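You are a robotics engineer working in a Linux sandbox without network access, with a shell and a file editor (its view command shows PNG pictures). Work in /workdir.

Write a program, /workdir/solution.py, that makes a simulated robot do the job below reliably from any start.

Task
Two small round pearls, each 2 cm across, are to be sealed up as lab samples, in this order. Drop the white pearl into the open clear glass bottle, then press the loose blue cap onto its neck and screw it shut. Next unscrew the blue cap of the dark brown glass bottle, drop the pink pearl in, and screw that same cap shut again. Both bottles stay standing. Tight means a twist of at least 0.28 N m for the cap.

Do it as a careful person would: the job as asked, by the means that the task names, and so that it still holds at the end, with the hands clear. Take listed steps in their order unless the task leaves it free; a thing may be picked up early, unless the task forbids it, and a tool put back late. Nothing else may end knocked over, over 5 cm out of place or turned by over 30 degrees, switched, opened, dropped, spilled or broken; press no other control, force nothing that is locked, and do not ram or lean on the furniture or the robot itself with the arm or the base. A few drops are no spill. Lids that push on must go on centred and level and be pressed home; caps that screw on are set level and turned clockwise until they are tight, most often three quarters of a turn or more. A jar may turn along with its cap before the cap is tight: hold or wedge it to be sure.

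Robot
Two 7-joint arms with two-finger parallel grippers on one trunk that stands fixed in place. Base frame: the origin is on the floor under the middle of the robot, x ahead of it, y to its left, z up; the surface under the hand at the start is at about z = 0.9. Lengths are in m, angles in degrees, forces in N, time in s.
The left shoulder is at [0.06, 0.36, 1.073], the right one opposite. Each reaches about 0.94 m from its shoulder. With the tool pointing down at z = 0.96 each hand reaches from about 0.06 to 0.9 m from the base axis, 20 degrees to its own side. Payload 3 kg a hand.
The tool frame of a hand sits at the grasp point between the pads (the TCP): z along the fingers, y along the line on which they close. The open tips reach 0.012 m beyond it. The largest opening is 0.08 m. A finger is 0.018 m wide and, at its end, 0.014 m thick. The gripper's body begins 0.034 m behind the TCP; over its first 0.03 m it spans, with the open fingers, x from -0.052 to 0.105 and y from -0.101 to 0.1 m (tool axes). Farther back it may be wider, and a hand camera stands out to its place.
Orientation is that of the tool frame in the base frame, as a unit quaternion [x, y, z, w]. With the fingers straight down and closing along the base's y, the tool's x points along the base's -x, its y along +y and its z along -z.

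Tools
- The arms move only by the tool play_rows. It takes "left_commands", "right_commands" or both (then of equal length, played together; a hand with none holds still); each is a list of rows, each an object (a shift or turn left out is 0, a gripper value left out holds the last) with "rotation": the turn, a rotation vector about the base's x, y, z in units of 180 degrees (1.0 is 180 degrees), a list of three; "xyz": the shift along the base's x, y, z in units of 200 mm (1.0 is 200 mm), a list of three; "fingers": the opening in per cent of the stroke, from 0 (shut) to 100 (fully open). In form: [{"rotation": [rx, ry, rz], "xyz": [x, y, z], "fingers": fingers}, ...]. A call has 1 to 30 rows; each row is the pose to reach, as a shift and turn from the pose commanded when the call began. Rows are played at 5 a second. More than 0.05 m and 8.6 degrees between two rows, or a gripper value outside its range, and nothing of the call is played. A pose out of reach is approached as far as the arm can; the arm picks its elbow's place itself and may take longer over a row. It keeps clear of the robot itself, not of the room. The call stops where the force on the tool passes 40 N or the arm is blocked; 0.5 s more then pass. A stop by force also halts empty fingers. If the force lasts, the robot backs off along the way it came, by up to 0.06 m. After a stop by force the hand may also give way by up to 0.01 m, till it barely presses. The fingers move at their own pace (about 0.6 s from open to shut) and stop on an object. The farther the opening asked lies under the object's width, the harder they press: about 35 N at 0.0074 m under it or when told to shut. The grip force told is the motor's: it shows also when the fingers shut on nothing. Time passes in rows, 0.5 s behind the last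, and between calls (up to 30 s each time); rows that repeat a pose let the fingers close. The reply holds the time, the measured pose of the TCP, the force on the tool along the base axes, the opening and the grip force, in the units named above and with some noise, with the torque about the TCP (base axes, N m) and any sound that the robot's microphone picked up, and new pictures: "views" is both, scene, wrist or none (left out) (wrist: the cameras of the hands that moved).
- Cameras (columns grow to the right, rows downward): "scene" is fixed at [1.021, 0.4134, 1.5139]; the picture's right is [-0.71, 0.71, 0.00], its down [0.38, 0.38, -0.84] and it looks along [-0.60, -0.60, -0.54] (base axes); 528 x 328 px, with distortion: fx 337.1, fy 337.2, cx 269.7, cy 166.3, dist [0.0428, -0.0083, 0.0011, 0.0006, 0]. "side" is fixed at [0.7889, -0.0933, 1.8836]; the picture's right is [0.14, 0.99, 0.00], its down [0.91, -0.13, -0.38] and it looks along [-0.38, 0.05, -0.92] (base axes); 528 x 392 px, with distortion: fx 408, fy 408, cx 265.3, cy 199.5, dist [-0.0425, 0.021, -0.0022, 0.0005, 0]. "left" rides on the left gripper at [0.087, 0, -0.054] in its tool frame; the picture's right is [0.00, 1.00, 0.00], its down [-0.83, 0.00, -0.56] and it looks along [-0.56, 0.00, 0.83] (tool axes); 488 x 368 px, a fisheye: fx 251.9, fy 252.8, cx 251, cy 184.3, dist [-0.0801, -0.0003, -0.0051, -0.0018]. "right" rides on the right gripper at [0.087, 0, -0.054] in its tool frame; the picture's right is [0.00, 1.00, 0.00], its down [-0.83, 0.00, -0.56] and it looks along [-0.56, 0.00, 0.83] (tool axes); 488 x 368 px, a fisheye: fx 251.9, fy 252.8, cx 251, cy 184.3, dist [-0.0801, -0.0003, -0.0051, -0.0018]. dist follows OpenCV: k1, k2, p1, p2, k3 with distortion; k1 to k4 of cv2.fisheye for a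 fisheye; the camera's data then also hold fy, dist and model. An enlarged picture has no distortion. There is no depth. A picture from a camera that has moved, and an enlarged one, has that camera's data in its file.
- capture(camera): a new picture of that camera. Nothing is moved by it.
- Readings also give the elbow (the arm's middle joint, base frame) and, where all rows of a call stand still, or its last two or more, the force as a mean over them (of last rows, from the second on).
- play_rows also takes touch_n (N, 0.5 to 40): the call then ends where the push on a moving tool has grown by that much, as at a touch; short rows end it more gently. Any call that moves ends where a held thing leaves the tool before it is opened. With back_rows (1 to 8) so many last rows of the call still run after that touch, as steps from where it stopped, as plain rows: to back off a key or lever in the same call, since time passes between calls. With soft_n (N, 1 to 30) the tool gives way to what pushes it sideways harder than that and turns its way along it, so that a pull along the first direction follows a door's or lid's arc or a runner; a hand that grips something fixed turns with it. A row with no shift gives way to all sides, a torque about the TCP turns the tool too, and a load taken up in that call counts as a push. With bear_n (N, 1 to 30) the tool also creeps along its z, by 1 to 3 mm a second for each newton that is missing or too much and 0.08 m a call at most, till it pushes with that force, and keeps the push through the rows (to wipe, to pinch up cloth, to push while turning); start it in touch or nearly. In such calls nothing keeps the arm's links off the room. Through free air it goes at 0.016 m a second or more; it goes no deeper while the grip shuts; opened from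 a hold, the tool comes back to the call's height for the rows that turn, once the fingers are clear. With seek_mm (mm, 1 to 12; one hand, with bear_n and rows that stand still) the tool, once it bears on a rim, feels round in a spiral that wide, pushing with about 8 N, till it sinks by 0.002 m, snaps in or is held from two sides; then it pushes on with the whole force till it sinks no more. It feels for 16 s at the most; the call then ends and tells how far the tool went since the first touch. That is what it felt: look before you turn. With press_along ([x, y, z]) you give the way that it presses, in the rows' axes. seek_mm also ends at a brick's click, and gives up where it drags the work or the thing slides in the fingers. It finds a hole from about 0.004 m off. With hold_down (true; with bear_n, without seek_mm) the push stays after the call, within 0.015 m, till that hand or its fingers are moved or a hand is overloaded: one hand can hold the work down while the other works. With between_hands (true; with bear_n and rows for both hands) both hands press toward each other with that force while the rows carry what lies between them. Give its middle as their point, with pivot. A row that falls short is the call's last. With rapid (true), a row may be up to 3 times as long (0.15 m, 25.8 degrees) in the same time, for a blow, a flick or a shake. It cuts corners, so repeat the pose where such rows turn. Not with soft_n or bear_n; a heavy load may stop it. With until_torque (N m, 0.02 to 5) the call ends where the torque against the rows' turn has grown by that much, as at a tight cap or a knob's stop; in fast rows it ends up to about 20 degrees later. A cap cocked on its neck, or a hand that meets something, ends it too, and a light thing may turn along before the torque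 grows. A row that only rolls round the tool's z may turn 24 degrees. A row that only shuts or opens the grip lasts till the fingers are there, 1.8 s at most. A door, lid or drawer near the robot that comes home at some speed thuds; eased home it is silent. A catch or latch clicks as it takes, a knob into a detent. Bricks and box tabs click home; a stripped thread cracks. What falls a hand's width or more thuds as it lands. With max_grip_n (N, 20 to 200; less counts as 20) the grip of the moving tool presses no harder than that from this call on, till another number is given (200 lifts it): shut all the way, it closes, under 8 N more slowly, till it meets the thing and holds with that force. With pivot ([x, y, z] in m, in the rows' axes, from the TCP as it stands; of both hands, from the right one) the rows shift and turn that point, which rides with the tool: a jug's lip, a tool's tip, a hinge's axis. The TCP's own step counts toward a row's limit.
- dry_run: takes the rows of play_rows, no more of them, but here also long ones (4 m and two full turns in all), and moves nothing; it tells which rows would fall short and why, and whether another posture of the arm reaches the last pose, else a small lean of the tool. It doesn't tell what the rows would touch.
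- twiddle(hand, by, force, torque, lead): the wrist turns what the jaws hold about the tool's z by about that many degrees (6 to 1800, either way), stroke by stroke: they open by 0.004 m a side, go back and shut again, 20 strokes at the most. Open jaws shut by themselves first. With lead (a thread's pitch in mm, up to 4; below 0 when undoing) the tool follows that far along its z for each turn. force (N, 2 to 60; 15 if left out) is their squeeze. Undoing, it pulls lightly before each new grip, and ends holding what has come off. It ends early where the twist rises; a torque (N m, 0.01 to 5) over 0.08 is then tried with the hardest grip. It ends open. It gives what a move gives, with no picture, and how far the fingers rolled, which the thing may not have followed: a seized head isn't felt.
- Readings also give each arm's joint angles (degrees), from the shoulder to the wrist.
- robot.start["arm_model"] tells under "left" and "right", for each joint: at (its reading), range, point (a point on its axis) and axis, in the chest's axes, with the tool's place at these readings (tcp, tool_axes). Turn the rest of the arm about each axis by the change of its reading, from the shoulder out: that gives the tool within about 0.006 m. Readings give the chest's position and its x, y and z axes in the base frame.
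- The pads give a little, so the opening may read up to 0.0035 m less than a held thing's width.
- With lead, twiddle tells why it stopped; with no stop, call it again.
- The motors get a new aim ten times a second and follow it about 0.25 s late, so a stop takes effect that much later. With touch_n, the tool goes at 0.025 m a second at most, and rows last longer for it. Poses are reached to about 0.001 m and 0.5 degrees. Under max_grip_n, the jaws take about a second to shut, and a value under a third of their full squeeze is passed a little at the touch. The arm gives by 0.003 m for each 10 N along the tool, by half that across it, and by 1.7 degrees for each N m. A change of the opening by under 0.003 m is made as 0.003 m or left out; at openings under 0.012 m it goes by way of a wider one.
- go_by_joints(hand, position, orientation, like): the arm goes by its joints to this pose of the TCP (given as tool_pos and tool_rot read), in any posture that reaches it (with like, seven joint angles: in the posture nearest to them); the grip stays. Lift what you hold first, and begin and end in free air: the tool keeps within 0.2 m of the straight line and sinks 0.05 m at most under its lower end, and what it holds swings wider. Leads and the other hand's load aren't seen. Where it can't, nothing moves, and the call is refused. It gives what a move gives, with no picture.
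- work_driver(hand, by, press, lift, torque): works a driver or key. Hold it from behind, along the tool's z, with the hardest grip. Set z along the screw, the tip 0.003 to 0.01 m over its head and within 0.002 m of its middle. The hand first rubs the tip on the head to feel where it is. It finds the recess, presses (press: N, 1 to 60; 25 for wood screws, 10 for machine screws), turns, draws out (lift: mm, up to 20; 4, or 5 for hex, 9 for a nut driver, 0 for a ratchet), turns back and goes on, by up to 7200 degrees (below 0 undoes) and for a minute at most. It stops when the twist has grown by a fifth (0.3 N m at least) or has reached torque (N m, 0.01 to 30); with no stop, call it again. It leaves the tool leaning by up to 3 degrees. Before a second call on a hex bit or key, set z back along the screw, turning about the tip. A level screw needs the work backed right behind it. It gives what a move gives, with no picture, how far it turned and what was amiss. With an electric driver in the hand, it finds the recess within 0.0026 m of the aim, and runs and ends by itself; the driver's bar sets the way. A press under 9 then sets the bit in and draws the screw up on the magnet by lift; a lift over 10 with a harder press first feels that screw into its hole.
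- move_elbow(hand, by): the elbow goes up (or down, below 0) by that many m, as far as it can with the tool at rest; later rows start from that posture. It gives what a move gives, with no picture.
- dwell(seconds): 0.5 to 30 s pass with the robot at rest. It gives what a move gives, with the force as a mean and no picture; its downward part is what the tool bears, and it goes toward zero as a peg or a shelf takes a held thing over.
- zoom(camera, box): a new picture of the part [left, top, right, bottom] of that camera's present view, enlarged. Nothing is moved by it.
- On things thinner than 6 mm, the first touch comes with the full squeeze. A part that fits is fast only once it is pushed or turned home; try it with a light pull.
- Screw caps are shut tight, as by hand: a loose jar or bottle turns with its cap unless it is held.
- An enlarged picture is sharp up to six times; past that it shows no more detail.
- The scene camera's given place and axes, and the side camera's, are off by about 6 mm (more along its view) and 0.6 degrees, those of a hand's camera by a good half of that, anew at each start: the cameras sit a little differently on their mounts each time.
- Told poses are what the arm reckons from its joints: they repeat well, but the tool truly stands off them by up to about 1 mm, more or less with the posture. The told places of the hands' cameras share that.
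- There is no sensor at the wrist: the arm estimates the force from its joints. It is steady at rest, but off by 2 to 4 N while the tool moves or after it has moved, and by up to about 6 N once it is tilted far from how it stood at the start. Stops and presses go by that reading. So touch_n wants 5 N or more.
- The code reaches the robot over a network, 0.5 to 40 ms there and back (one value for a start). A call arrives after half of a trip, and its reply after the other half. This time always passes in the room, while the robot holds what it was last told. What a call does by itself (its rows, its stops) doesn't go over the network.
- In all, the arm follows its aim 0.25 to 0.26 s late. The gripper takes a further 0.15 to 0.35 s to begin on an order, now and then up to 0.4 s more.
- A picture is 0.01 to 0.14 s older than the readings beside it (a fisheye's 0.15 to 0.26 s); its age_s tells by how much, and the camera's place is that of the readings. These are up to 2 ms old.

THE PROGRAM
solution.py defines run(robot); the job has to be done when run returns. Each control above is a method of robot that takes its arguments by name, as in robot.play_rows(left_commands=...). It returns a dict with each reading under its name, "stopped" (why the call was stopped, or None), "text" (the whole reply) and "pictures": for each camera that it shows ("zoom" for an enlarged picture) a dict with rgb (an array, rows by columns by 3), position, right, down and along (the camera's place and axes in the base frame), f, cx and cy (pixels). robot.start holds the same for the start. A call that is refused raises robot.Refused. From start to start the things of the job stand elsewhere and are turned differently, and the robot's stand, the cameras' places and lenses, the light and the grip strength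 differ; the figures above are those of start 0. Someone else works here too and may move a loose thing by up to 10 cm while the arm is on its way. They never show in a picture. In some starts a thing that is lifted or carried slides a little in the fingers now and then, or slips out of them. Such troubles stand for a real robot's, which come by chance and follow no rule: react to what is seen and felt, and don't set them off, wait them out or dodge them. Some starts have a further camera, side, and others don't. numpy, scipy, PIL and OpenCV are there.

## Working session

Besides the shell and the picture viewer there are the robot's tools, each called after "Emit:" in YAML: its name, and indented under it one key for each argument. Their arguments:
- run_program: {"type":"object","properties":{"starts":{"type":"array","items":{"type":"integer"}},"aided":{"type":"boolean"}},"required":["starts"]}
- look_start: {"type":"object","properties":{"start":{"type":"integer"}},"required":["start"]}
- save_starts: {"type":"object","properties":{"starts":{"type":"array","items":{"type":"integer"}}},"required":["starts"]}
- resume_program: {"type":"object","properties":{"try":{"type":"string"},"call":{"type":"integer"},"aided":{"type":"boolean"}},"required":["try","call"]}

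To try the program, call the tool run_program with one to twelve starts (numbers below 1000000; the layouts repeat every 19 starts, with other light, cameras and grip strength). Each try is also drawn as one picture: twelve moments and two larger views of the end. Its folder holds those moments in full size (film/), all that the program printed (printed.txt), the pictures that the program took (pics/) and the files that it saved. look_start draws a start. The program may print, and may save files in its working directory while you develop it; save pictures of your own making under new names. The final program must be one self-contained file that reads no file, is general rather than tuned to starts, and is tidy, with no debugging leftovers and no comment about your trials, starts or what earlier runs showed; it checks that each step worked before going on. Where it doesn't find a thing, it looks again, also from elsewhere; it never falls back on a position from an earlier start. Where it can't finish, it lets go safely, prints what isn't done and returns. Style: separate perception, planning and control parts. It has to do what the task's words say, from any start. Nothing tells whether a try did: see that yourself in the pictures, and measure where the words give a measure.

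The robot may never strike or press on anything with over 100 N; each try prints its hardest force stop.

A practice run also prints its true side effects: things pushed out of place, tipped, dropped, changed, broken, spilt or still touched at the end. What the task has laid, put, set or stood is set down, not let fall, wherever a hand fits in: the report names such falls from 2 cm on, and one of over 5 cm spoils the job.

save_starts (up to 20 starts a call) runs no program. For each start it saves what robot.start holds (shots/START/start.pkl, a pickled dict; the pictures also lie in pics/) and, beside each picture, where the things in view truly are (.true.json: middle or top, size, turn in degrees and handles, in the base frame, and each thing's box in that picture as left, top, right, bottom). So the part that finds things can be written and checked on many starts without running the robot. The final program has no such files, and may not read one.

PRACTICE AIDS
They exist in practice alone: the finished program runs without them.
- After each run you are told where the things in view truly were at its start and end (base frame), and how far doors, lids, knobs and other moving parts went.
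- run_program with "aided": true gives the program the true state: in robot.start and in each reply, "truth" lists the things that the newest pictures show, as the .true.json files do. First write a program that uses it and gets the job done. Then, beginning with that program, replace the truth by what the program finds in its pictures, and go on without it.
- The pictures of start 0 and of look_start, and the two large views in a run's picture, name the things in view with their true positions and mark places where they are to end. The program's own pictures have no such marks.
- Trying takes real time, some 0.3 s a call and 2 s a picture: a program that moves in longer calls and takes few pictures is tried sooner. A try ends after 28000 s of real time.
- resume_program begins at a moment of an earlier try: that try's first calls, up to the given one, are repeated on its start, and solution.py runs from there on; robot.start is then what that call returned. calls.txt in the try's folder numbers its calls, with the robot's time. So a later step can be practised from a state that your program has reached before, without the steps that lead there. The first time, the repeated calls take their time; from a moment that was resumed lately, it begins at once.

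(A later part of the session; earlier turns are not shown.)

```bash
cd /workdir; cat src/e_job.py
```

```text
# ------------------------------------------------------------------------------------------------- the job

ATTEMPTS = 10
TIGHT_TWIST = 0.45  # as the arms read it; less their error, that is still above the 0.28 N m asked for
AMPLE_TWIST = 0.6
FINE_TURN = 1.5
CARRY_LIFT = 0.005
NEAR_HOME = 0.038  # a bottle that was carried off ends at most this far from where it stood
SLIDES = ((0, 0, 0), (0, 0, 0.009), (0.008, 0, 0), (-0.008, 0, 0))  # of a cap between the fingers, in the tool frame


class Job:
    def __init__(self, robot):
        readings = dict(robot.start)
        self.hands = [Hand(robot, side, readings) for side in SIDES]
        self.arms = [hand.arm for hand in self.hands]
        self.clear = Thing("clear bottle", OPEN_BOTTLE, 2 * BOTTLE_RADIUS, dark_glass=False)
        self.brown = Thing("brown bottle", CAPPED_BOTTLE, 2 * BOTTLE_RADIUS, dark_glass=True)
        self.cap = Thing("cap", LOOSE_CAP, 2 * CAP_RADIUS)  # whichever cap is off its bottle
        self.white = Thing("white pearl", WHITE_PEARL, 2 * PEARL_RADIUS)
        self.pink = Thing("pink pearl", PINK_PEARL, 2 * PEARL_RADIUS)
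        uncharted = np.zeros(WORK_AREA.xy.shape[:2])
        self.table = Table([self.clear, self.brown, self.cap, self.white, self.pink], uncharted, uncharted)
        self.holder = None  # the hand that holds a bottle
        self.last_way = None  # of the step under way
        self.homes = {}  # where the bottles that were carried off stood before

    def steps(self):
        return [("find the things and check the hand cameras", self.prepare),
                ("drop the white pearl into the clear bottle", lambda: self.drop(self.white, self.clear)),
                ("screw the loose cap onto the clear bottle", lambda: self.close(self.clear)),
                ("unscrew the brown bottle's cap", lambda: self.uncap(self.brown)),
                ("drop the pink pearl into the brown bottle", lambda: self.drop(self.pink, self.brown)),
                ("screw the brown bottle shut again", lambda: self.close(self.brown)),
                ("put back the bottles that had to be moved", self.put_back)]

    def run(self):
        self.let_go()
        steps = self.steps()
        for k, (what, step) in enumerate(steps):
            if not self.attempt(what, step):
                print("Not done: " + "; ".join(what for what, _ in steps[k:]) + ".")
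                return
        print("Both pearls are sealed in their bottles.")

    def attempt(self, what, step):
        for _ in range(ATTEMPTS):
            try:
                step()
                return True
            except Mishap as mishap:
                print(f"Trying to {what}: {mishap}.")
                if self.last_way:
                    self.table.failed_ways.append(self.last_way)
            finally:
                self.last_way = None
                self.let_go()
        return False

    def let_go(self):
        """Put down what is carried, release what is held and park both arms."""
        for hand in sorted(self.hands, key=lambda h: h is self.holder):
            for _ in range(3):
                try:
                    self.withdraw(hand)
                    break
                except Mishap as mishap:
                    print(f"While letting go: {mishap}.")

    def withdraw(self, hand):
        if hand.load is not None:
            hand.back_out()
            self.put_down(hand)
        if hand is self.holder:
            hand.open(FULLY_OPEN)
            self.holder = None
        elif hand.way_out:
            hand.open(min(max(hand.width + 0.012, 0.04), FULLY_OPEN))
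        hand.back_out()
        hand.open(FULLY_OPEN)
        self.travel(hand, hand.arm.rest)

    # Keeping track of the things

    def survey(self, *needed):
        """Look over the table from the parked hands. Needed things that don't show from there are searched for."""
        views = {hand.wide_view(): hand for hand in self.hands}
        missing = [thing for thing in self.table.things if thing.on_table and not self.spot(thing, views)]
        for thing in needed:
            if thing in missing:
                self.locate(thing)
        self.table.chart(views)

    def locate(self, thing):
        if not self.search(thing):
            raise Mishap(f"the {thing.name} is nowhere to be seen")

    def search(self, thing):
        """Look for a thing from where the hands are, and then from other places. Tells whether it was found."""
        free = [hand for hand in self.hands if hand is not self.holder]
        if self.spot(thing, {hand.wide_view(): hand for hand in free}):
            return True
        for lookout, hand in product(LOOKOUTS, free):
            if hand.load is None and (way := self.best_way(hand, [lookout_way(hand.arm, *lookout)])):
                self.travel(hand, way.postures[0])
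                found = self.spot(thing, {hand.wide_view(): hand})
                self.travel(hand, hand.arm.rest)
                if found:
                    return True
        return False

    def spot(self, thing, views):
        """Check the likely places of a thing in enlarged views, and note where it is. Tells whether it was found."""
        looks = sorted((OPEN_BOTTLE, CAPPED_BOTTLE), key=lambda look: look is not thing.look)
        for look in looks if thing.is_bottle else [thing.look]:
            likely = likely_places(list(views), look)
            if thing.place is not None and look is thing.look:
                last = at_height(thing.place, look.height)
                likely.insert(0, (last, sorted((view for view in views if view.shows(last)),
                                               key=lambda view: view.pixel_size(last))))
            for place, clearest in likely:
                if self.table.is_taken(place, but=thing):
                    continue
                for view in clearest:
                    if thing.is_bottle and is_dark_glass(view, place) != thing.dark_glass:
                        continue
                    if seen := self.sight(views[view], look, place):
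                        thing.note(seen)
                        return True
        return False

    def sight(self, hand, look, place):
        """A sighting of a thing near this place, in an enlarged view of this hand; None if it isn't there."""
        expected = at_height(place, look.height)
        return measure(hand.close_view(expected, look.size + 0.025), look, expected, 0.02)

    def confirm(self, hand, thing):
        """Whether a hand sees the thing about where it was; its exact place is noted."""
        if seen := self.sight(hand, thing.look, thing.place):
            thing.note(seen)
        return seen is not None

    def has_moved(self, thing):
        """Whether a free hand, from afar, sees the thing at another place than the one noted."""
        noted = replace(thing)
        if self.search(thing) and not thing.lies_like(noted):
            return True
        thing.place = noted.place
        return False

    def check_grasp(self, hand):
        """Measure how the carried cap sits between the fingers. Tells whether it could be seen well enough."""
        expected = hand.pos + hand.rot @ hand.grasp.centre
        view = hand.close_view(expected, LOOSE_CAP.size + 0.012)
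        rot = hand.rot @ turn((0, 1, 0), -hand.grasp.tilt)
        fits = [fit_outline(view, LOOSE_CAP, expected + hand.rot @ slide, rot, hand.rot[:, 1]) for slide in SLIDES]
        if seen := max(filter(None, fits), key=lambda fit: fit.share, default=None):
            hand.grasp = Grasp((seen.centre - hand.pos) @ hand.rot, -seen.rot[:, 2] @ hand.rot)
        return seen is not None

    # Getting there

    def partner(self, hand):
        return self.hands[1 - self.hands.index(hand)]

    def hand_of(self, way):
        return self.hands[self.arms.index(way.arm)]

    def room(self, hand, but=None):
        other = self.partner(hand)
        return self.table.room(other.arm, other.joints, but)

    def best_way(self, hand, ways, thing=None):
        return next(iter(cheapest(ways, self.room(hand, but=thing))), None)

    def fetching_hand(self, thing, bottle=None):
        """The hand that best gets at a thing; if possible one that can also bring it over this bottle."""
        def effort(hand):
            pick = self.best_way(hand, pick_ways(hand.arm, thing), thing)
            drop = bottle and self.best_way(hand, drop_ways(hand.arm, bottle.place), bottle)
            return pick is None, drop is None, sum(way.cost for way in (pick, drop) if way)
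        return min(self.hands, key=effort)

    def travel(self, hand, posture):
        if hand.is_at(posture):
            return
        postures = route(hand.arm, self.room(hand), hand.joints, posture, FULLY_OPEN)
        if postures is None:
            raise Mishap(f"no free path was found for the {hand.side} arm")
        hand.travel(postures)

    def approach(self, hand, thing, plan, way=None):
        """Take a hand to the second stop of a planned way, looking at the thing from both stops.

        If the thing doesn't lie as it did, it is sought and the way planned anew. Gives the way, moved onto the thing.
        """
        for _ in range(3):
            way, planned = way or plan(), replace(thing)
            if way is None:
                raise Mishap(f"the {hand.side} hand has no free way to the {thing.name}")
            self.last_way = way
            if hand.load is None:
                hand.open(way.opening)
            self.travel(hand, way.postures[0])
            if not self.confirm(hand, thing) and not self.has_moved(thing):
                self.travel(hand, way.postures[0])
            if thing.lies_like(planned):
                hand.advance(way.shifted(thing.place - planned.place).stops[1], way.rot)
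                view_is_blocked = hand.load is self.cap
                found = view_is_blocked or self.confirm(hand, thing)
                if found and thing.lies_like(planned):
                    return way.shifted(thing.place - planned.place)
                hand.back_out()
                if not found:
                    self.table.failed_ways.append(way)
                    self.locate(thing)
            way = None
        raise Mishap(f"the {thing.name} is not where it was seen")

    def reach_top(self, hand, bottle):
        return self.approach(hand, bottle, lambda: self.best_way(
            hand, twist_ways(hand.arm, bottle.place, self.holder.rot), bottle))

    # Handling the things

    def calibrate(self, hand):
        """Find how the hand's camera sits on its mount, by looking at the nearer bottle's top from several poses."""
        bottle = min((self.clear, self.brown), key=lambda b: apart(b.place, hand.arm.shoulder))
        way = self.approach(hand, bottle, lambda: self.best_way(hand, calibration_ways(hand.arm, bottle.place)))
        sightings = []
        for stop, swings in ((1, -1), (2, 0), (2, 2), (1, 0)):
            hand.step(way.stops[stop] - hand.pos, swings * way.swing * UP)
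            sightings.append(self.sight(hand, bottle.look, bottle.place))
            if sightings[-1] is None:
                raise Mishap(f"the {bottle.name} is not where it was seen")
        mount = calibrate(sightings)
        if mount is None:
            raise Mishap(f"the {hand.side} camera's views of the {bottle.name} disagree")
        hand.mount = mount
        hand.way_out.clear()
        self.withdraw(hand)

    def pick(self, hand, thing):
        way = self.approach(hand, thing, lambda: self.best_way(hand, pick_ways(hand.arm, thing), thing))
        hand.advance(way.stops[-1], way.rot, guarded=True, within=0.001)
        hand.grip(thing.width, GENTLE_GRIP)
        hand.load, hand.grasp, thing.place = thing, Grasp(CAP_IN_HAND, thing.axis @ hand.rot), None
        hand.back_out()

    def put_down(self, hand):
        """Set the hand's load on a free spot."""
        thing = hand.load
        if thing is self.cap and thing.is_upright:
            self.check_grasp(hand)
        spots = spots_for(self.table, hand.arm, thing, hand.pos)
        if thing is self.cap and self.holder is None:
            bottle = self.clear if self.clear.look is OPEN_BOTTLE else self.brown
            spots = chain(handy_spots(spots, self.table, self.arms, bottle, thing), spots)
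        for spot in spots:
            if way := self.best_way(hand, put_ways(hand.arm, thing, spot, hand.grasp)):
                break
        else:
            raise Mishap(f"no free spot was found for the {thing.name}")
        self.travel(hand, way.postures[0])
        hand.advance(way.stops[1], way.rot)
        if thing is self.cap:
            thing.axis = hand.rot @ hand.grasp.axis
        self.release(hand, way)
        thing.place = spot
        hand.back_out()

    def release(self, hand, way):
        """Lower the load until it touches the table, and let go. If it clings to a pad, it is wiped off there."""
        thing = hand.load
        for wipe in (0, 0.01, -0.01):
            hand.advance(way.stops[-1] + 0.024 * UP, way.rot, guarded=True)
            hand.step(-0.028 * UP, pace=(0.0015, 4), touch_n=7, may_stop=True)
            hand.open(way.opening)
            if wipe:
                hand.step(wipe * hand.rot[:, 1], pace=(0.002, 4), bear_n=10, may_stop=True)
            hand.move(hand.way_out.pop(), way.rot, pace=(0.02, 8))
            hand.open(0.7 * thing.width)
            if hand.width < 0.85 * thing.width:
                return
            hand.load = thing
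        raise Mishap(f"the {thing.name} clings to the {hand.side} hand")

    def shift(self, hand, cap):
        """Take the loose cap up and put it down where it is handy, turned toward upright if it has fallen over."""
        self.pick(hand, cap)
        self.withdraw(hand)
        self.survey(cap)

    def stand_up(self, cap):
        for _ in range(4):
            self.lay_bare(cap)
            if cap.is_upright:
                return
            self.shift(self.fetching_hand(cap), cap)
        raise Mishap("the cap does not come to lie with its top up")

    def lay_bare(self, thing):
        """If neither hand gets at a pearl or the loose cap, carry the bottles that stand in the way a little off."""
        for _ in range(3):
            if best_pick(self.table, self.arms, thing):
                return
            plan = plan_carry_off(self.table, self.arms, (self.clear, self.brown), thing)
            if plan is None:
                break
            self.carry(*plan)
        raise Mishap(f"neither hand gets at the {thing.name}")

    def make_room(self, bottle):
        """Move the loose cap if that is enough to let a bottle be held and worked, or else the bottle itself."""
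        cap = self.cap
        for hand in self.hands:
            if cap.on_table and self.best_way(hand, pick_ways(hand.arm, cap), cap):
                spots = handy_spots(spots_for(self.table, hand.arm, cap, cap.place), self.table, self.arms, bottle, cap)
                if next(spots, None) is not None:
                    return self.shift(hand, cap)
        if way := plan_carry_to_hold(self.table, self.arms, bottle, cap):
            return self.carry(bottle, way)
        if not cap.on_table:
            raise Mishap(f"there is no room to hold the {bottle.name}")
        return self.shift(self.fetching_hand(cap), cap)

    def carry(self, bottle, way):
        """Move a bottle a short way, barely off the table."""
        hand = self.hand_of(way)
        way = self.approach(hand, bottle, lambda: None, way)
        top, spot, clear = way.stops[-3:]
        self.homes.setdefault(bottle, bottle.place)
        hand.advance(top, way.rot, guarded=True, within=0.001)
        hand.grip(2 * (CAP_RADIUS if bottle.look is CAPPED_BOTTLE else MOUTH_RADII[1]), GENTLE_GRIP)
        try:
            hand.move(top + CARRY_LIFT * UP, way.rot, pace=(0.002, 4))
            hand.move(spot + CARRY_LIFT * UP, way.rot, pace=(0.005, 4), touch_n=12)
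        finally:
            bottle.place = hand.pos[:2]
            hand.way_out = [at_height(hand.pos, clear[2])]
            hand.move(at_height(hand.pos, top[2] - 0.001), pace=(0.001, 4), touch_n=7, may_stop=True)
        self.withdraw(hand)
        self.survey(bottle)

    def hold(self, bottle):
        """Take a bottle round its body with one hand. Gives the other hand, which can then work its cap."""
        for _ in range(3):
            if way := best_hold(self.table, self.arms, bottle):
                break
            self.make_room(bottle)
        else:
            raise Mishap(f"there is no room to hold the {bottle.name}")
        hand = self.hand_of(way)
        worker = self.partner(hand)
        way = self.approach(hand, bottle, lambda: plan_hold(self.table, hand.arm, worker.arm, bottle), way)
        self.holder = hand
        hand.advance(way.stops[2], way.rot, guarded=True)
        if self.has_moved(bottle):
            raise Mishap(f"the {bottle.name} is not where it was seen")
        hand.advance(way.stops[3], way.rot, guarded=True, within=0.001)
        hand.grip(bottle.width, FULL_GRIP)
        return worker

    def seat(self, hand, way, bottle):
        """Press the carried cap onto the held bottle's neck, and let go of it there."""
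        if not self.check_grasp(hand) or abs(hand.grasp.tilt) > 10 or hand.grasp.centre[2] > 0.015:
            raise Mishap("the cap sits askew between the fingers")
        rot = way.rot @ turn((0, 1, 0), hand.grasp.tilt)
        on_rim = at_height(bottle.place, BOTTLE_TOP + CAP_HEIGHT / 2) - rot @ hand.grasp.centre
        hand.advance(on_rim + 0.006 * UP, rot, within=0.0006)
        for options in ({}, {"seek_mm": 5}):
            hand.press(12, **options)
            if hand.pos[2] < on_rim[2] - 0.009:
                hand.open(way.opening)
                self.cap.on_table, bottle.look = False, CAPPED_BOTTLE
                hand.settle(way.stops[-1], way.rot)
                return
        raise Mishap("the cap does not go down over the neck")

    def regrip(self, hand, way, side, force):
        """Take a new grip on the cap, with the hand turned to one side. Gives the twist that is read without load."""
        hand.open(way.opening)
        rot = turn(UP, side * HALF_STROKE) @ way.rot
        hand.move(way.stops[-1], rot)
        hand.settle(way.stops[-1], rot)
        idle = self.twist(hand)
        hand.grip(2 * CAP_RADIUS, force)
        if abs(self.holder.width - 2 * BOTTLE_RADIUS) > 0.005:
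            raise Mishap("the bottle has shifted in the holding hand")
        return idle

    def twist(self, hand):
        """The clockwise twist on the cap, as the mean of what the two hands feel."""
        return (hand.torque - self.holder.torque) / 2

    def run_down(self, hand, way, force):
        """Turn the cap clockwise by one stroke. Tells whether it resisted before the stroke's end."""
        self.regrip(hand, way, 1, force)
        return hand.screw(-2 * HALF_STROKE, pace=(0.01, 4), until_torque=0.35, may_stop=True)

    def tighten(self, hand, way):
        """Run the cap down in strokes until it resists, then draw it up in small steps. Tells whether it got tight."""
        force = FIRM_GRIP
        for stroke in range(12):
            if not self.run_down(hand, way, GENTLE_GRIP if stroke < 4 else FIRM_GRIP):
                continue
            idle = self.regrip(hand, way, 1, force)
            for _ in range(int(2 * HALF_STROKE / FINE_TURN)):
                hand.screw(-FINE_TURN)
                if self.twist(hand) - idle > AMPLE_TWIST:
                    break
            if self.twist(hand) - idle > TIGHT_TWIST:
                return True
            force = FULL_GRIP
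        return False

    def take_off(self, hand, way, bottle):
        """From above the held bottle, unscrew its cap and put it on the table.

        A cap that sits loose may be caught at the thread's start, so it is first turned on a little.
        """
        seen = self.sight(hand, CAPPED_BOTTLE, bottle.place)
        hand.advance(way.stops[-1], way.rot, guarded=True)
        if seen is None or seen.rise > CAPPED_BOTTLE.loose_rise / 2:
            self.run_down(hand, way, GENTLE_GRIP)
        for force in [FULL_GRIP] * 2 + [GENTLE_GRIP] * 6:
            self.regrip(hand, way, -1, force)
            hand.screw(2 * HALF_STROKE, pace=(0.01, 6))
        if hand.step(0.022 * UP, pace=(0.002, 8), touch_n=9, may_stop=True):
            hand.move(way.stops[-1])
            raise Mishap("the cap did not come off")
        hand.load, hand.grasp = self.cap, Grasp(CAP_IN_HAND, UP @ hand.rot)
        self.cap.on_table, self.cap.place, self.cap.axis, bottle.look = True, None, UP, OPEN_BOTTLE
        hand.back_out()
        if not self.confirm(hand, bottle):
            raise Mishap(f"the {bottle.name} does not look open")
        self.put_down(hand)

    def peek(self, hand, bottle):
        """Whether a pearl is seen through the bottle's mouth."""
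        way = self.best_way(hand, peek_ways(hand.arm, bottle.place, hand.camera))
        if way is None:
            return False
        self.travel(hand, way.postures[0])
        view = hand.close_view(bottle.centre, bottle.look.size)
        return measure(view, BOTTLED_PEARL, at_height(bottle.place, BOTTLED_PEARL.height), 0.02) is not None

    # The steps

    def prepare(self):
        self.survey(*self.table.things)
        for hand in self.hands:
            if not hand.mount.any():
                self.calibrate(hand)

    def drop(self, pearl, bottle):
        self.survey(bottle)
        if pearl.place is None and not self.search(pearl):
            nearer = min(self.hands, key=lambda h: apart(bottle.place, h.arm.shoulder))
            if not self.peek(nearer, bottle):
                raise Mishap(f"the {pearl.name} is nowhere to be seen")
        else:
            self.lay_bare(pearl)
            hand = self.fetching_hand(pearl, bottle)
            self.pick(hand, pearl)
            way = self.approach(hand, bottle, lambda: self.best_way(hand, drop_ways(hand.arm, bottle.place), bottle))
            hand.advance(way.stops[-1], way.rot, guarded=True)
            hand.open(way.opening)
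            hand.back_out()
            if not self.peek(hand, bottle) and self.search(pearl):
                raise Mishap(f"the {pearl.name} fell beside the {bottle.name}")
        pearl.on_table = False

    def close(self, bottle):
        self.survey(bottle)
        self.cap.on_table = bottle.look is OPEN_BOTTLE
        if self.cap.on_table:
            if self.cap.place is None:
                self.locate(self.cap)
            self.stand_up(self.cap)
        hand = self.hold(bottle)
        if self.cap.on_table:
            self.pick(hand, self.cap)
            if not self.cap.is_upright:
                raise Mishap("the cap does not lie with its top up")
        way = self.reach_top(hand, bottle)
        if self.cap.on_table:
            self.seat(hand, way, bottle)
        else:
            hand.advance(way.stops[-1], way.rot, guarded=True)
        tight = self.tighten(hand, way)
        hand.open(way.opening)
        hand.back_out()
        seen = self.sight(hand, CAPPED_BOTTLE, bottle.place)
        if seen is None:
            raise Mishap(f"the {bottle.name} does not look shut")
        if not tight or seen.rise > 0.003:
            self.take_off(hand, way, bottle)
            raise Mishap("the cap did not run home on its thread")

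    def uncap(self, bottle):
        self.survey(bottle)
        if bottle.look is CAPPED_BOTTLE:
            self.cap.on_table = False
            hand = self.hold(bottle)
            self.take_off(hand, self.reach_top(hand, bottle), bottle)
        self.cap.on_table = True

    def put_back(self):
        for bottle, home in reversed(self.homes.items()):
            self.survey(bottle)
            if apart(bottle.place, home) > NEAR_HOME and (way := plan_return(self.table, self.arms, bottle, home)):
                self.carry(bottle, way)
            if apart(bottle.place, home) > NEAR_HOME:
                raise Mishap(f"the {bottle.name} is not where it stood")


def run(robot):
    Job(robot).run()
```

```bash
cd /workdir; cat src/a_head.py src/d_control.py
```

```text
"""Seal a white and a pink pearl in two screw-cap bottles, with a two-armed robot.

Perception  finds the things in the hand cameras' pictures and maps the free part of the table.
Planning    picks hand poses and arm postures that keep clear of everything on the table.
Control     moves a hand, grips, presses, turns and takes pictures.
The job     puts these together, checks each step and tries again after a mishap.

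Lengths are in m, angles in degrees, forces in N and torques in N m, all in the base frame.
"""
from dataclasses import dataclass, field, replace
from functools import lru_cache
from itertools import chain, product

import cv2
import numpy as np
from scipy.optimize import least_squares
from scipy.spatial.distance import cdist
from scipy.spatial.transform import Rotation

TABLE = 0.9
BOTTLE_RADIUS = 0.035
BOTTLE_SHOULDER = TABLE + 0.1
BOTTLE_TOP = TABLE + 0.136
MOUTH_RADII = (0.0155, 0.0185)
CAP_RADIUS = 0.0233
CAP_HEIGHT = 0.0258
CAP_SHUT = TABLE + 0.129  # height of the middle of a cap that is screwed home
THREAD_PITCH = 0.0035
PEARL_RADIUS = 0.0111
PEARL_HEIGHT = 0.0125

SIDES = ("left", "right")
UP = np.array([0.0, 0.0, 1.0])


class Mishap(Exception):
    """A step did not go as it should; the job may look again and retry it."""


def unit(v):
    v = np.asarray(v, float)
    return v / np.linalg.norm(v, axis=-1, keepdims=True)


def turn(axis, degrees):
    """Rotation matrix about a unit axis; a stack of them for an array of angles."""
    x, y, z = axis
    k = np.array([[0, -z, y], [z, 0, -x], [-y, x, 0]])
    a = np.radians(degrees)[..., None, None]
    return np.eye(3) + np.sin(a) * k + (1 - np.cos(a)) * (k @ k)


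def apply(rot, v):
    return np.einsum("...ij,...j->...i", rot, v)


def at_height(xy, z):
    return np.array([xy[0], xy[1], z], float)


def apart(a, b):
    """Level distance between two places."""
    return float(np.hypot(a[0] - b[0], a[1] - b[1]))


def circle(radius, z=0.0, count=120):
    a = np.linspace(0, 2 * np.pi, count, endpoint=False)
    return np.c_[radius * np.cos(a), radius * np.sin(a), np.full(count, z)]


# ------------------------------------------------------------------------------------------------- control

GENTLE_GRIP, FIRM_GRIP, FULL_GRIP = 20, 30, 200


class Hand:
    """One arm's gripper and camera."""

    def __init__(self, robot, side, readings):
        self.robot, self.side, self.readings = robot, side, readings
        self.arm = Arm(robot.start, side)
        self.mount = np.zeros(6)  # the camera's shift and turn from where it is told to be
        self.gain = None  # and its white balance, which is taken from the first wide view
        self.load = None  # the loose thing that it carries
        self.grasp = None  # how that sits between the fingers, if it is a cap
        self.way_out = []  # places that lead back to free air, the last one first
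        self._steady = False
        self._lens = robot.start["pictures"][side]
        self._lens_axes = {axis: self._lens[axis] @ self.rot for axis in ("right", "down", "along")}
        self.camera = (self._lens["position"] - self.pos) @ self.rot  # in the tool frame

    def _reading(self, name):
        return np.array(self.readings[f"{self.side}_{name}"], float)

    pos = property(lambda self: self._reading("tool_pos"))
    rot = property(lambda self: Rotation.from_quat(self._reading("tool_rot")).as_matrix())
    joints = property(lambda self: self._reading("joint angles"))
    width = property(lambda self: float(self._reading("width")))
    squeeze = property(lambda self: float(self._reading("grasp_force")))
    torque = property(lambda self: self._reading("ft_torque") @ UP)

    def is_at(self, posture):
        pos, rot = self.arm.tool(posture)
        return (np.linalg.norm(self.pos - pos) < 0.005 and np.abs(self.rot - rot).max() < 0.03
                and np.abs(self.joints - posture).max() < 20)

    def _call(self, control, may_stop=False, **arguments):
        """Make a call and keep its readings. Tells whether it was stopped, which is a mishap unless expected."""
        try:
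            reply = control(**arguments)
        except self.robot.Refused as refusal:
            raise Mishap(f"the {self.side} arm refused a move: {refusal}") from refusal
        self.readings.update(reply)
        self._steady = False
        if self.load is not None and (self.width < self.load.width - 0.008 or self.squeeze < 3):
            lost, self.load = self.load, None
            raise Mishap(f"the {lost.name} slipped out of the {self.side} hand")
        if reply["stopped"] and not may_stop:
            raise Mishap(f"the {self.side} hand was stopped: {reply['stopped']}")
        return bool(reply["stopped"])

    def _play(self, rows, **options):
        return self._call(self.robot.play_rows, **{f"{self.side}_commands": rows}, **options)

    def step(self, shift=(0, 0, 0), spin=(0, 0, 0), pace=(0.03, 8), **options):
        """Shift, and turn by a rotation vector, at most at this pace (m and degrees) a row."""
        shift, spin = np.array(shift, float), np.array(spin, float)
        count = int(np.clip(np.ceil(max(np.linalg.norm(shift) / pace[0], np.linalg.norm(spin) / pace[1])), 1, 30))
        return self._play([{"xyz": (shift * k / count / 0.2).tolist(), "rotation": (spin * k / count / 180).tolist()}
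                           for k in range(1, count + 1)], **options)

    def move(self, pos, rot=None, **options):
        spin = np.zeros(3) if rot is None else Rotation.from_matrix(rot @ self.rot.T).as_rotvec(degrees=True)
        return self.step(pos - self.pos, spin, **options)

    def screw(self, angle, **options):
        """Turn counter-clockwise, as seen from above, and follow a cap's thread."""
        return self.step(THREAD_PITCH * angle / 360 * UP, angle * UP, **options)

    def settle(self, pos, rot=None, within=0.0012):
        """Correct the small error that a move leaves."""
        for _ in range(4):
            if np.linalg.norm(pos - self.pos) < within:
                return
            self.move(pos, rot)
        if np.linalg.norm(pos - self.pos) > within + 0.002:
            raise Mishap(f"the {self.side} hand did not reach its place")

    def advance(self, pos, rot, guarded=False, within=0.0015):
        """Go on along an approach and keep the way back. A guarded move is slow and stops at a touch."""
        self.way_out.append(self.pos)
        self.move(pos, rot, **({"pace": (0.005, 4), "touch_n": 10} if guarded else {}))
        self.settle(pos, rot, within)

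    def back_out(self):
        while self.way_out:
            self.move(self.way_out[-1], pace=(0.02, 8))
            self.way_out.pop()

    def travel(self, postures):
        for q in postures:
            pos, rot = self.arm.tool(q)
            self._call(self.robot.go_by_joints, hand=self.side, position=pos[0].tolist(),
                       orientation=Rotation.from_matrix(rot[0]).as_quat().tolist(), like=q.tolist())

    def open(self, width):
        self.load = None
        if abs(self.width - width) > 0.002:
            self._play([{"fingers": 100 * width / FULLY_OPEN}] * 2)

    def grip(self, width, force):
        """Shut the fingers, which must meet something of this width."""
        self._play([{"fingers": 0}] * 3, max_grip_n=force)
        if not -0.005 < self.width - width < 0.0035:
            raise Mishap(f"the {self.side} hand shut to {self.width:.4f} m, not on a thing {width:.4f} m wide")

    def press(self, force, **options):
        """Creep along the fingers until they push with this force."""
        self._play([{"xyz": [0, 0, 0]}] * 12, may_stop=True, bear_n=force, **options)

    def pause(self):
        """Wait till the readings are steady and the camera has caught up with the last move."""
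        if not self._steady:
            self._call(self.robot.dwell, seconds=0.5)
        self._steady = True

    def wide_view(self):
        self.pause()
        picture = self.robot.capture(camera=self.side)["pictures"][self.side]
        if self.gain is None:
            self.gain = white_balance(View(picture, self.mount))
        return View(picture, self.mount, self.gain)

    def close_view(self, point, radius):
        """An enlarged view of the ball round a point."""
        self.pause()
        lens = {**self._lens, **{name: self.rot @ axis for name, axis in self._lens_axes.items()},
                "position": self.pos + self.rot @ self.camera}
        view = View(lens, self.mount)
        size = np.array(view.rgb.shape[1::-1])
        half = np.clip(np.arcsin(min(radius / np.linalg.norm(point - view.origin), 1)) * lens["f"], 40, 150)
        middle = np.clip(view.project(point), half, size - half)
        box = np.r_[middle - half, middle + half].astype(int).tolist()
        return View(self.robot.zoom(camera=self.side, box=box)["pictures"]["zoom"], self.mount, self.gain)
```

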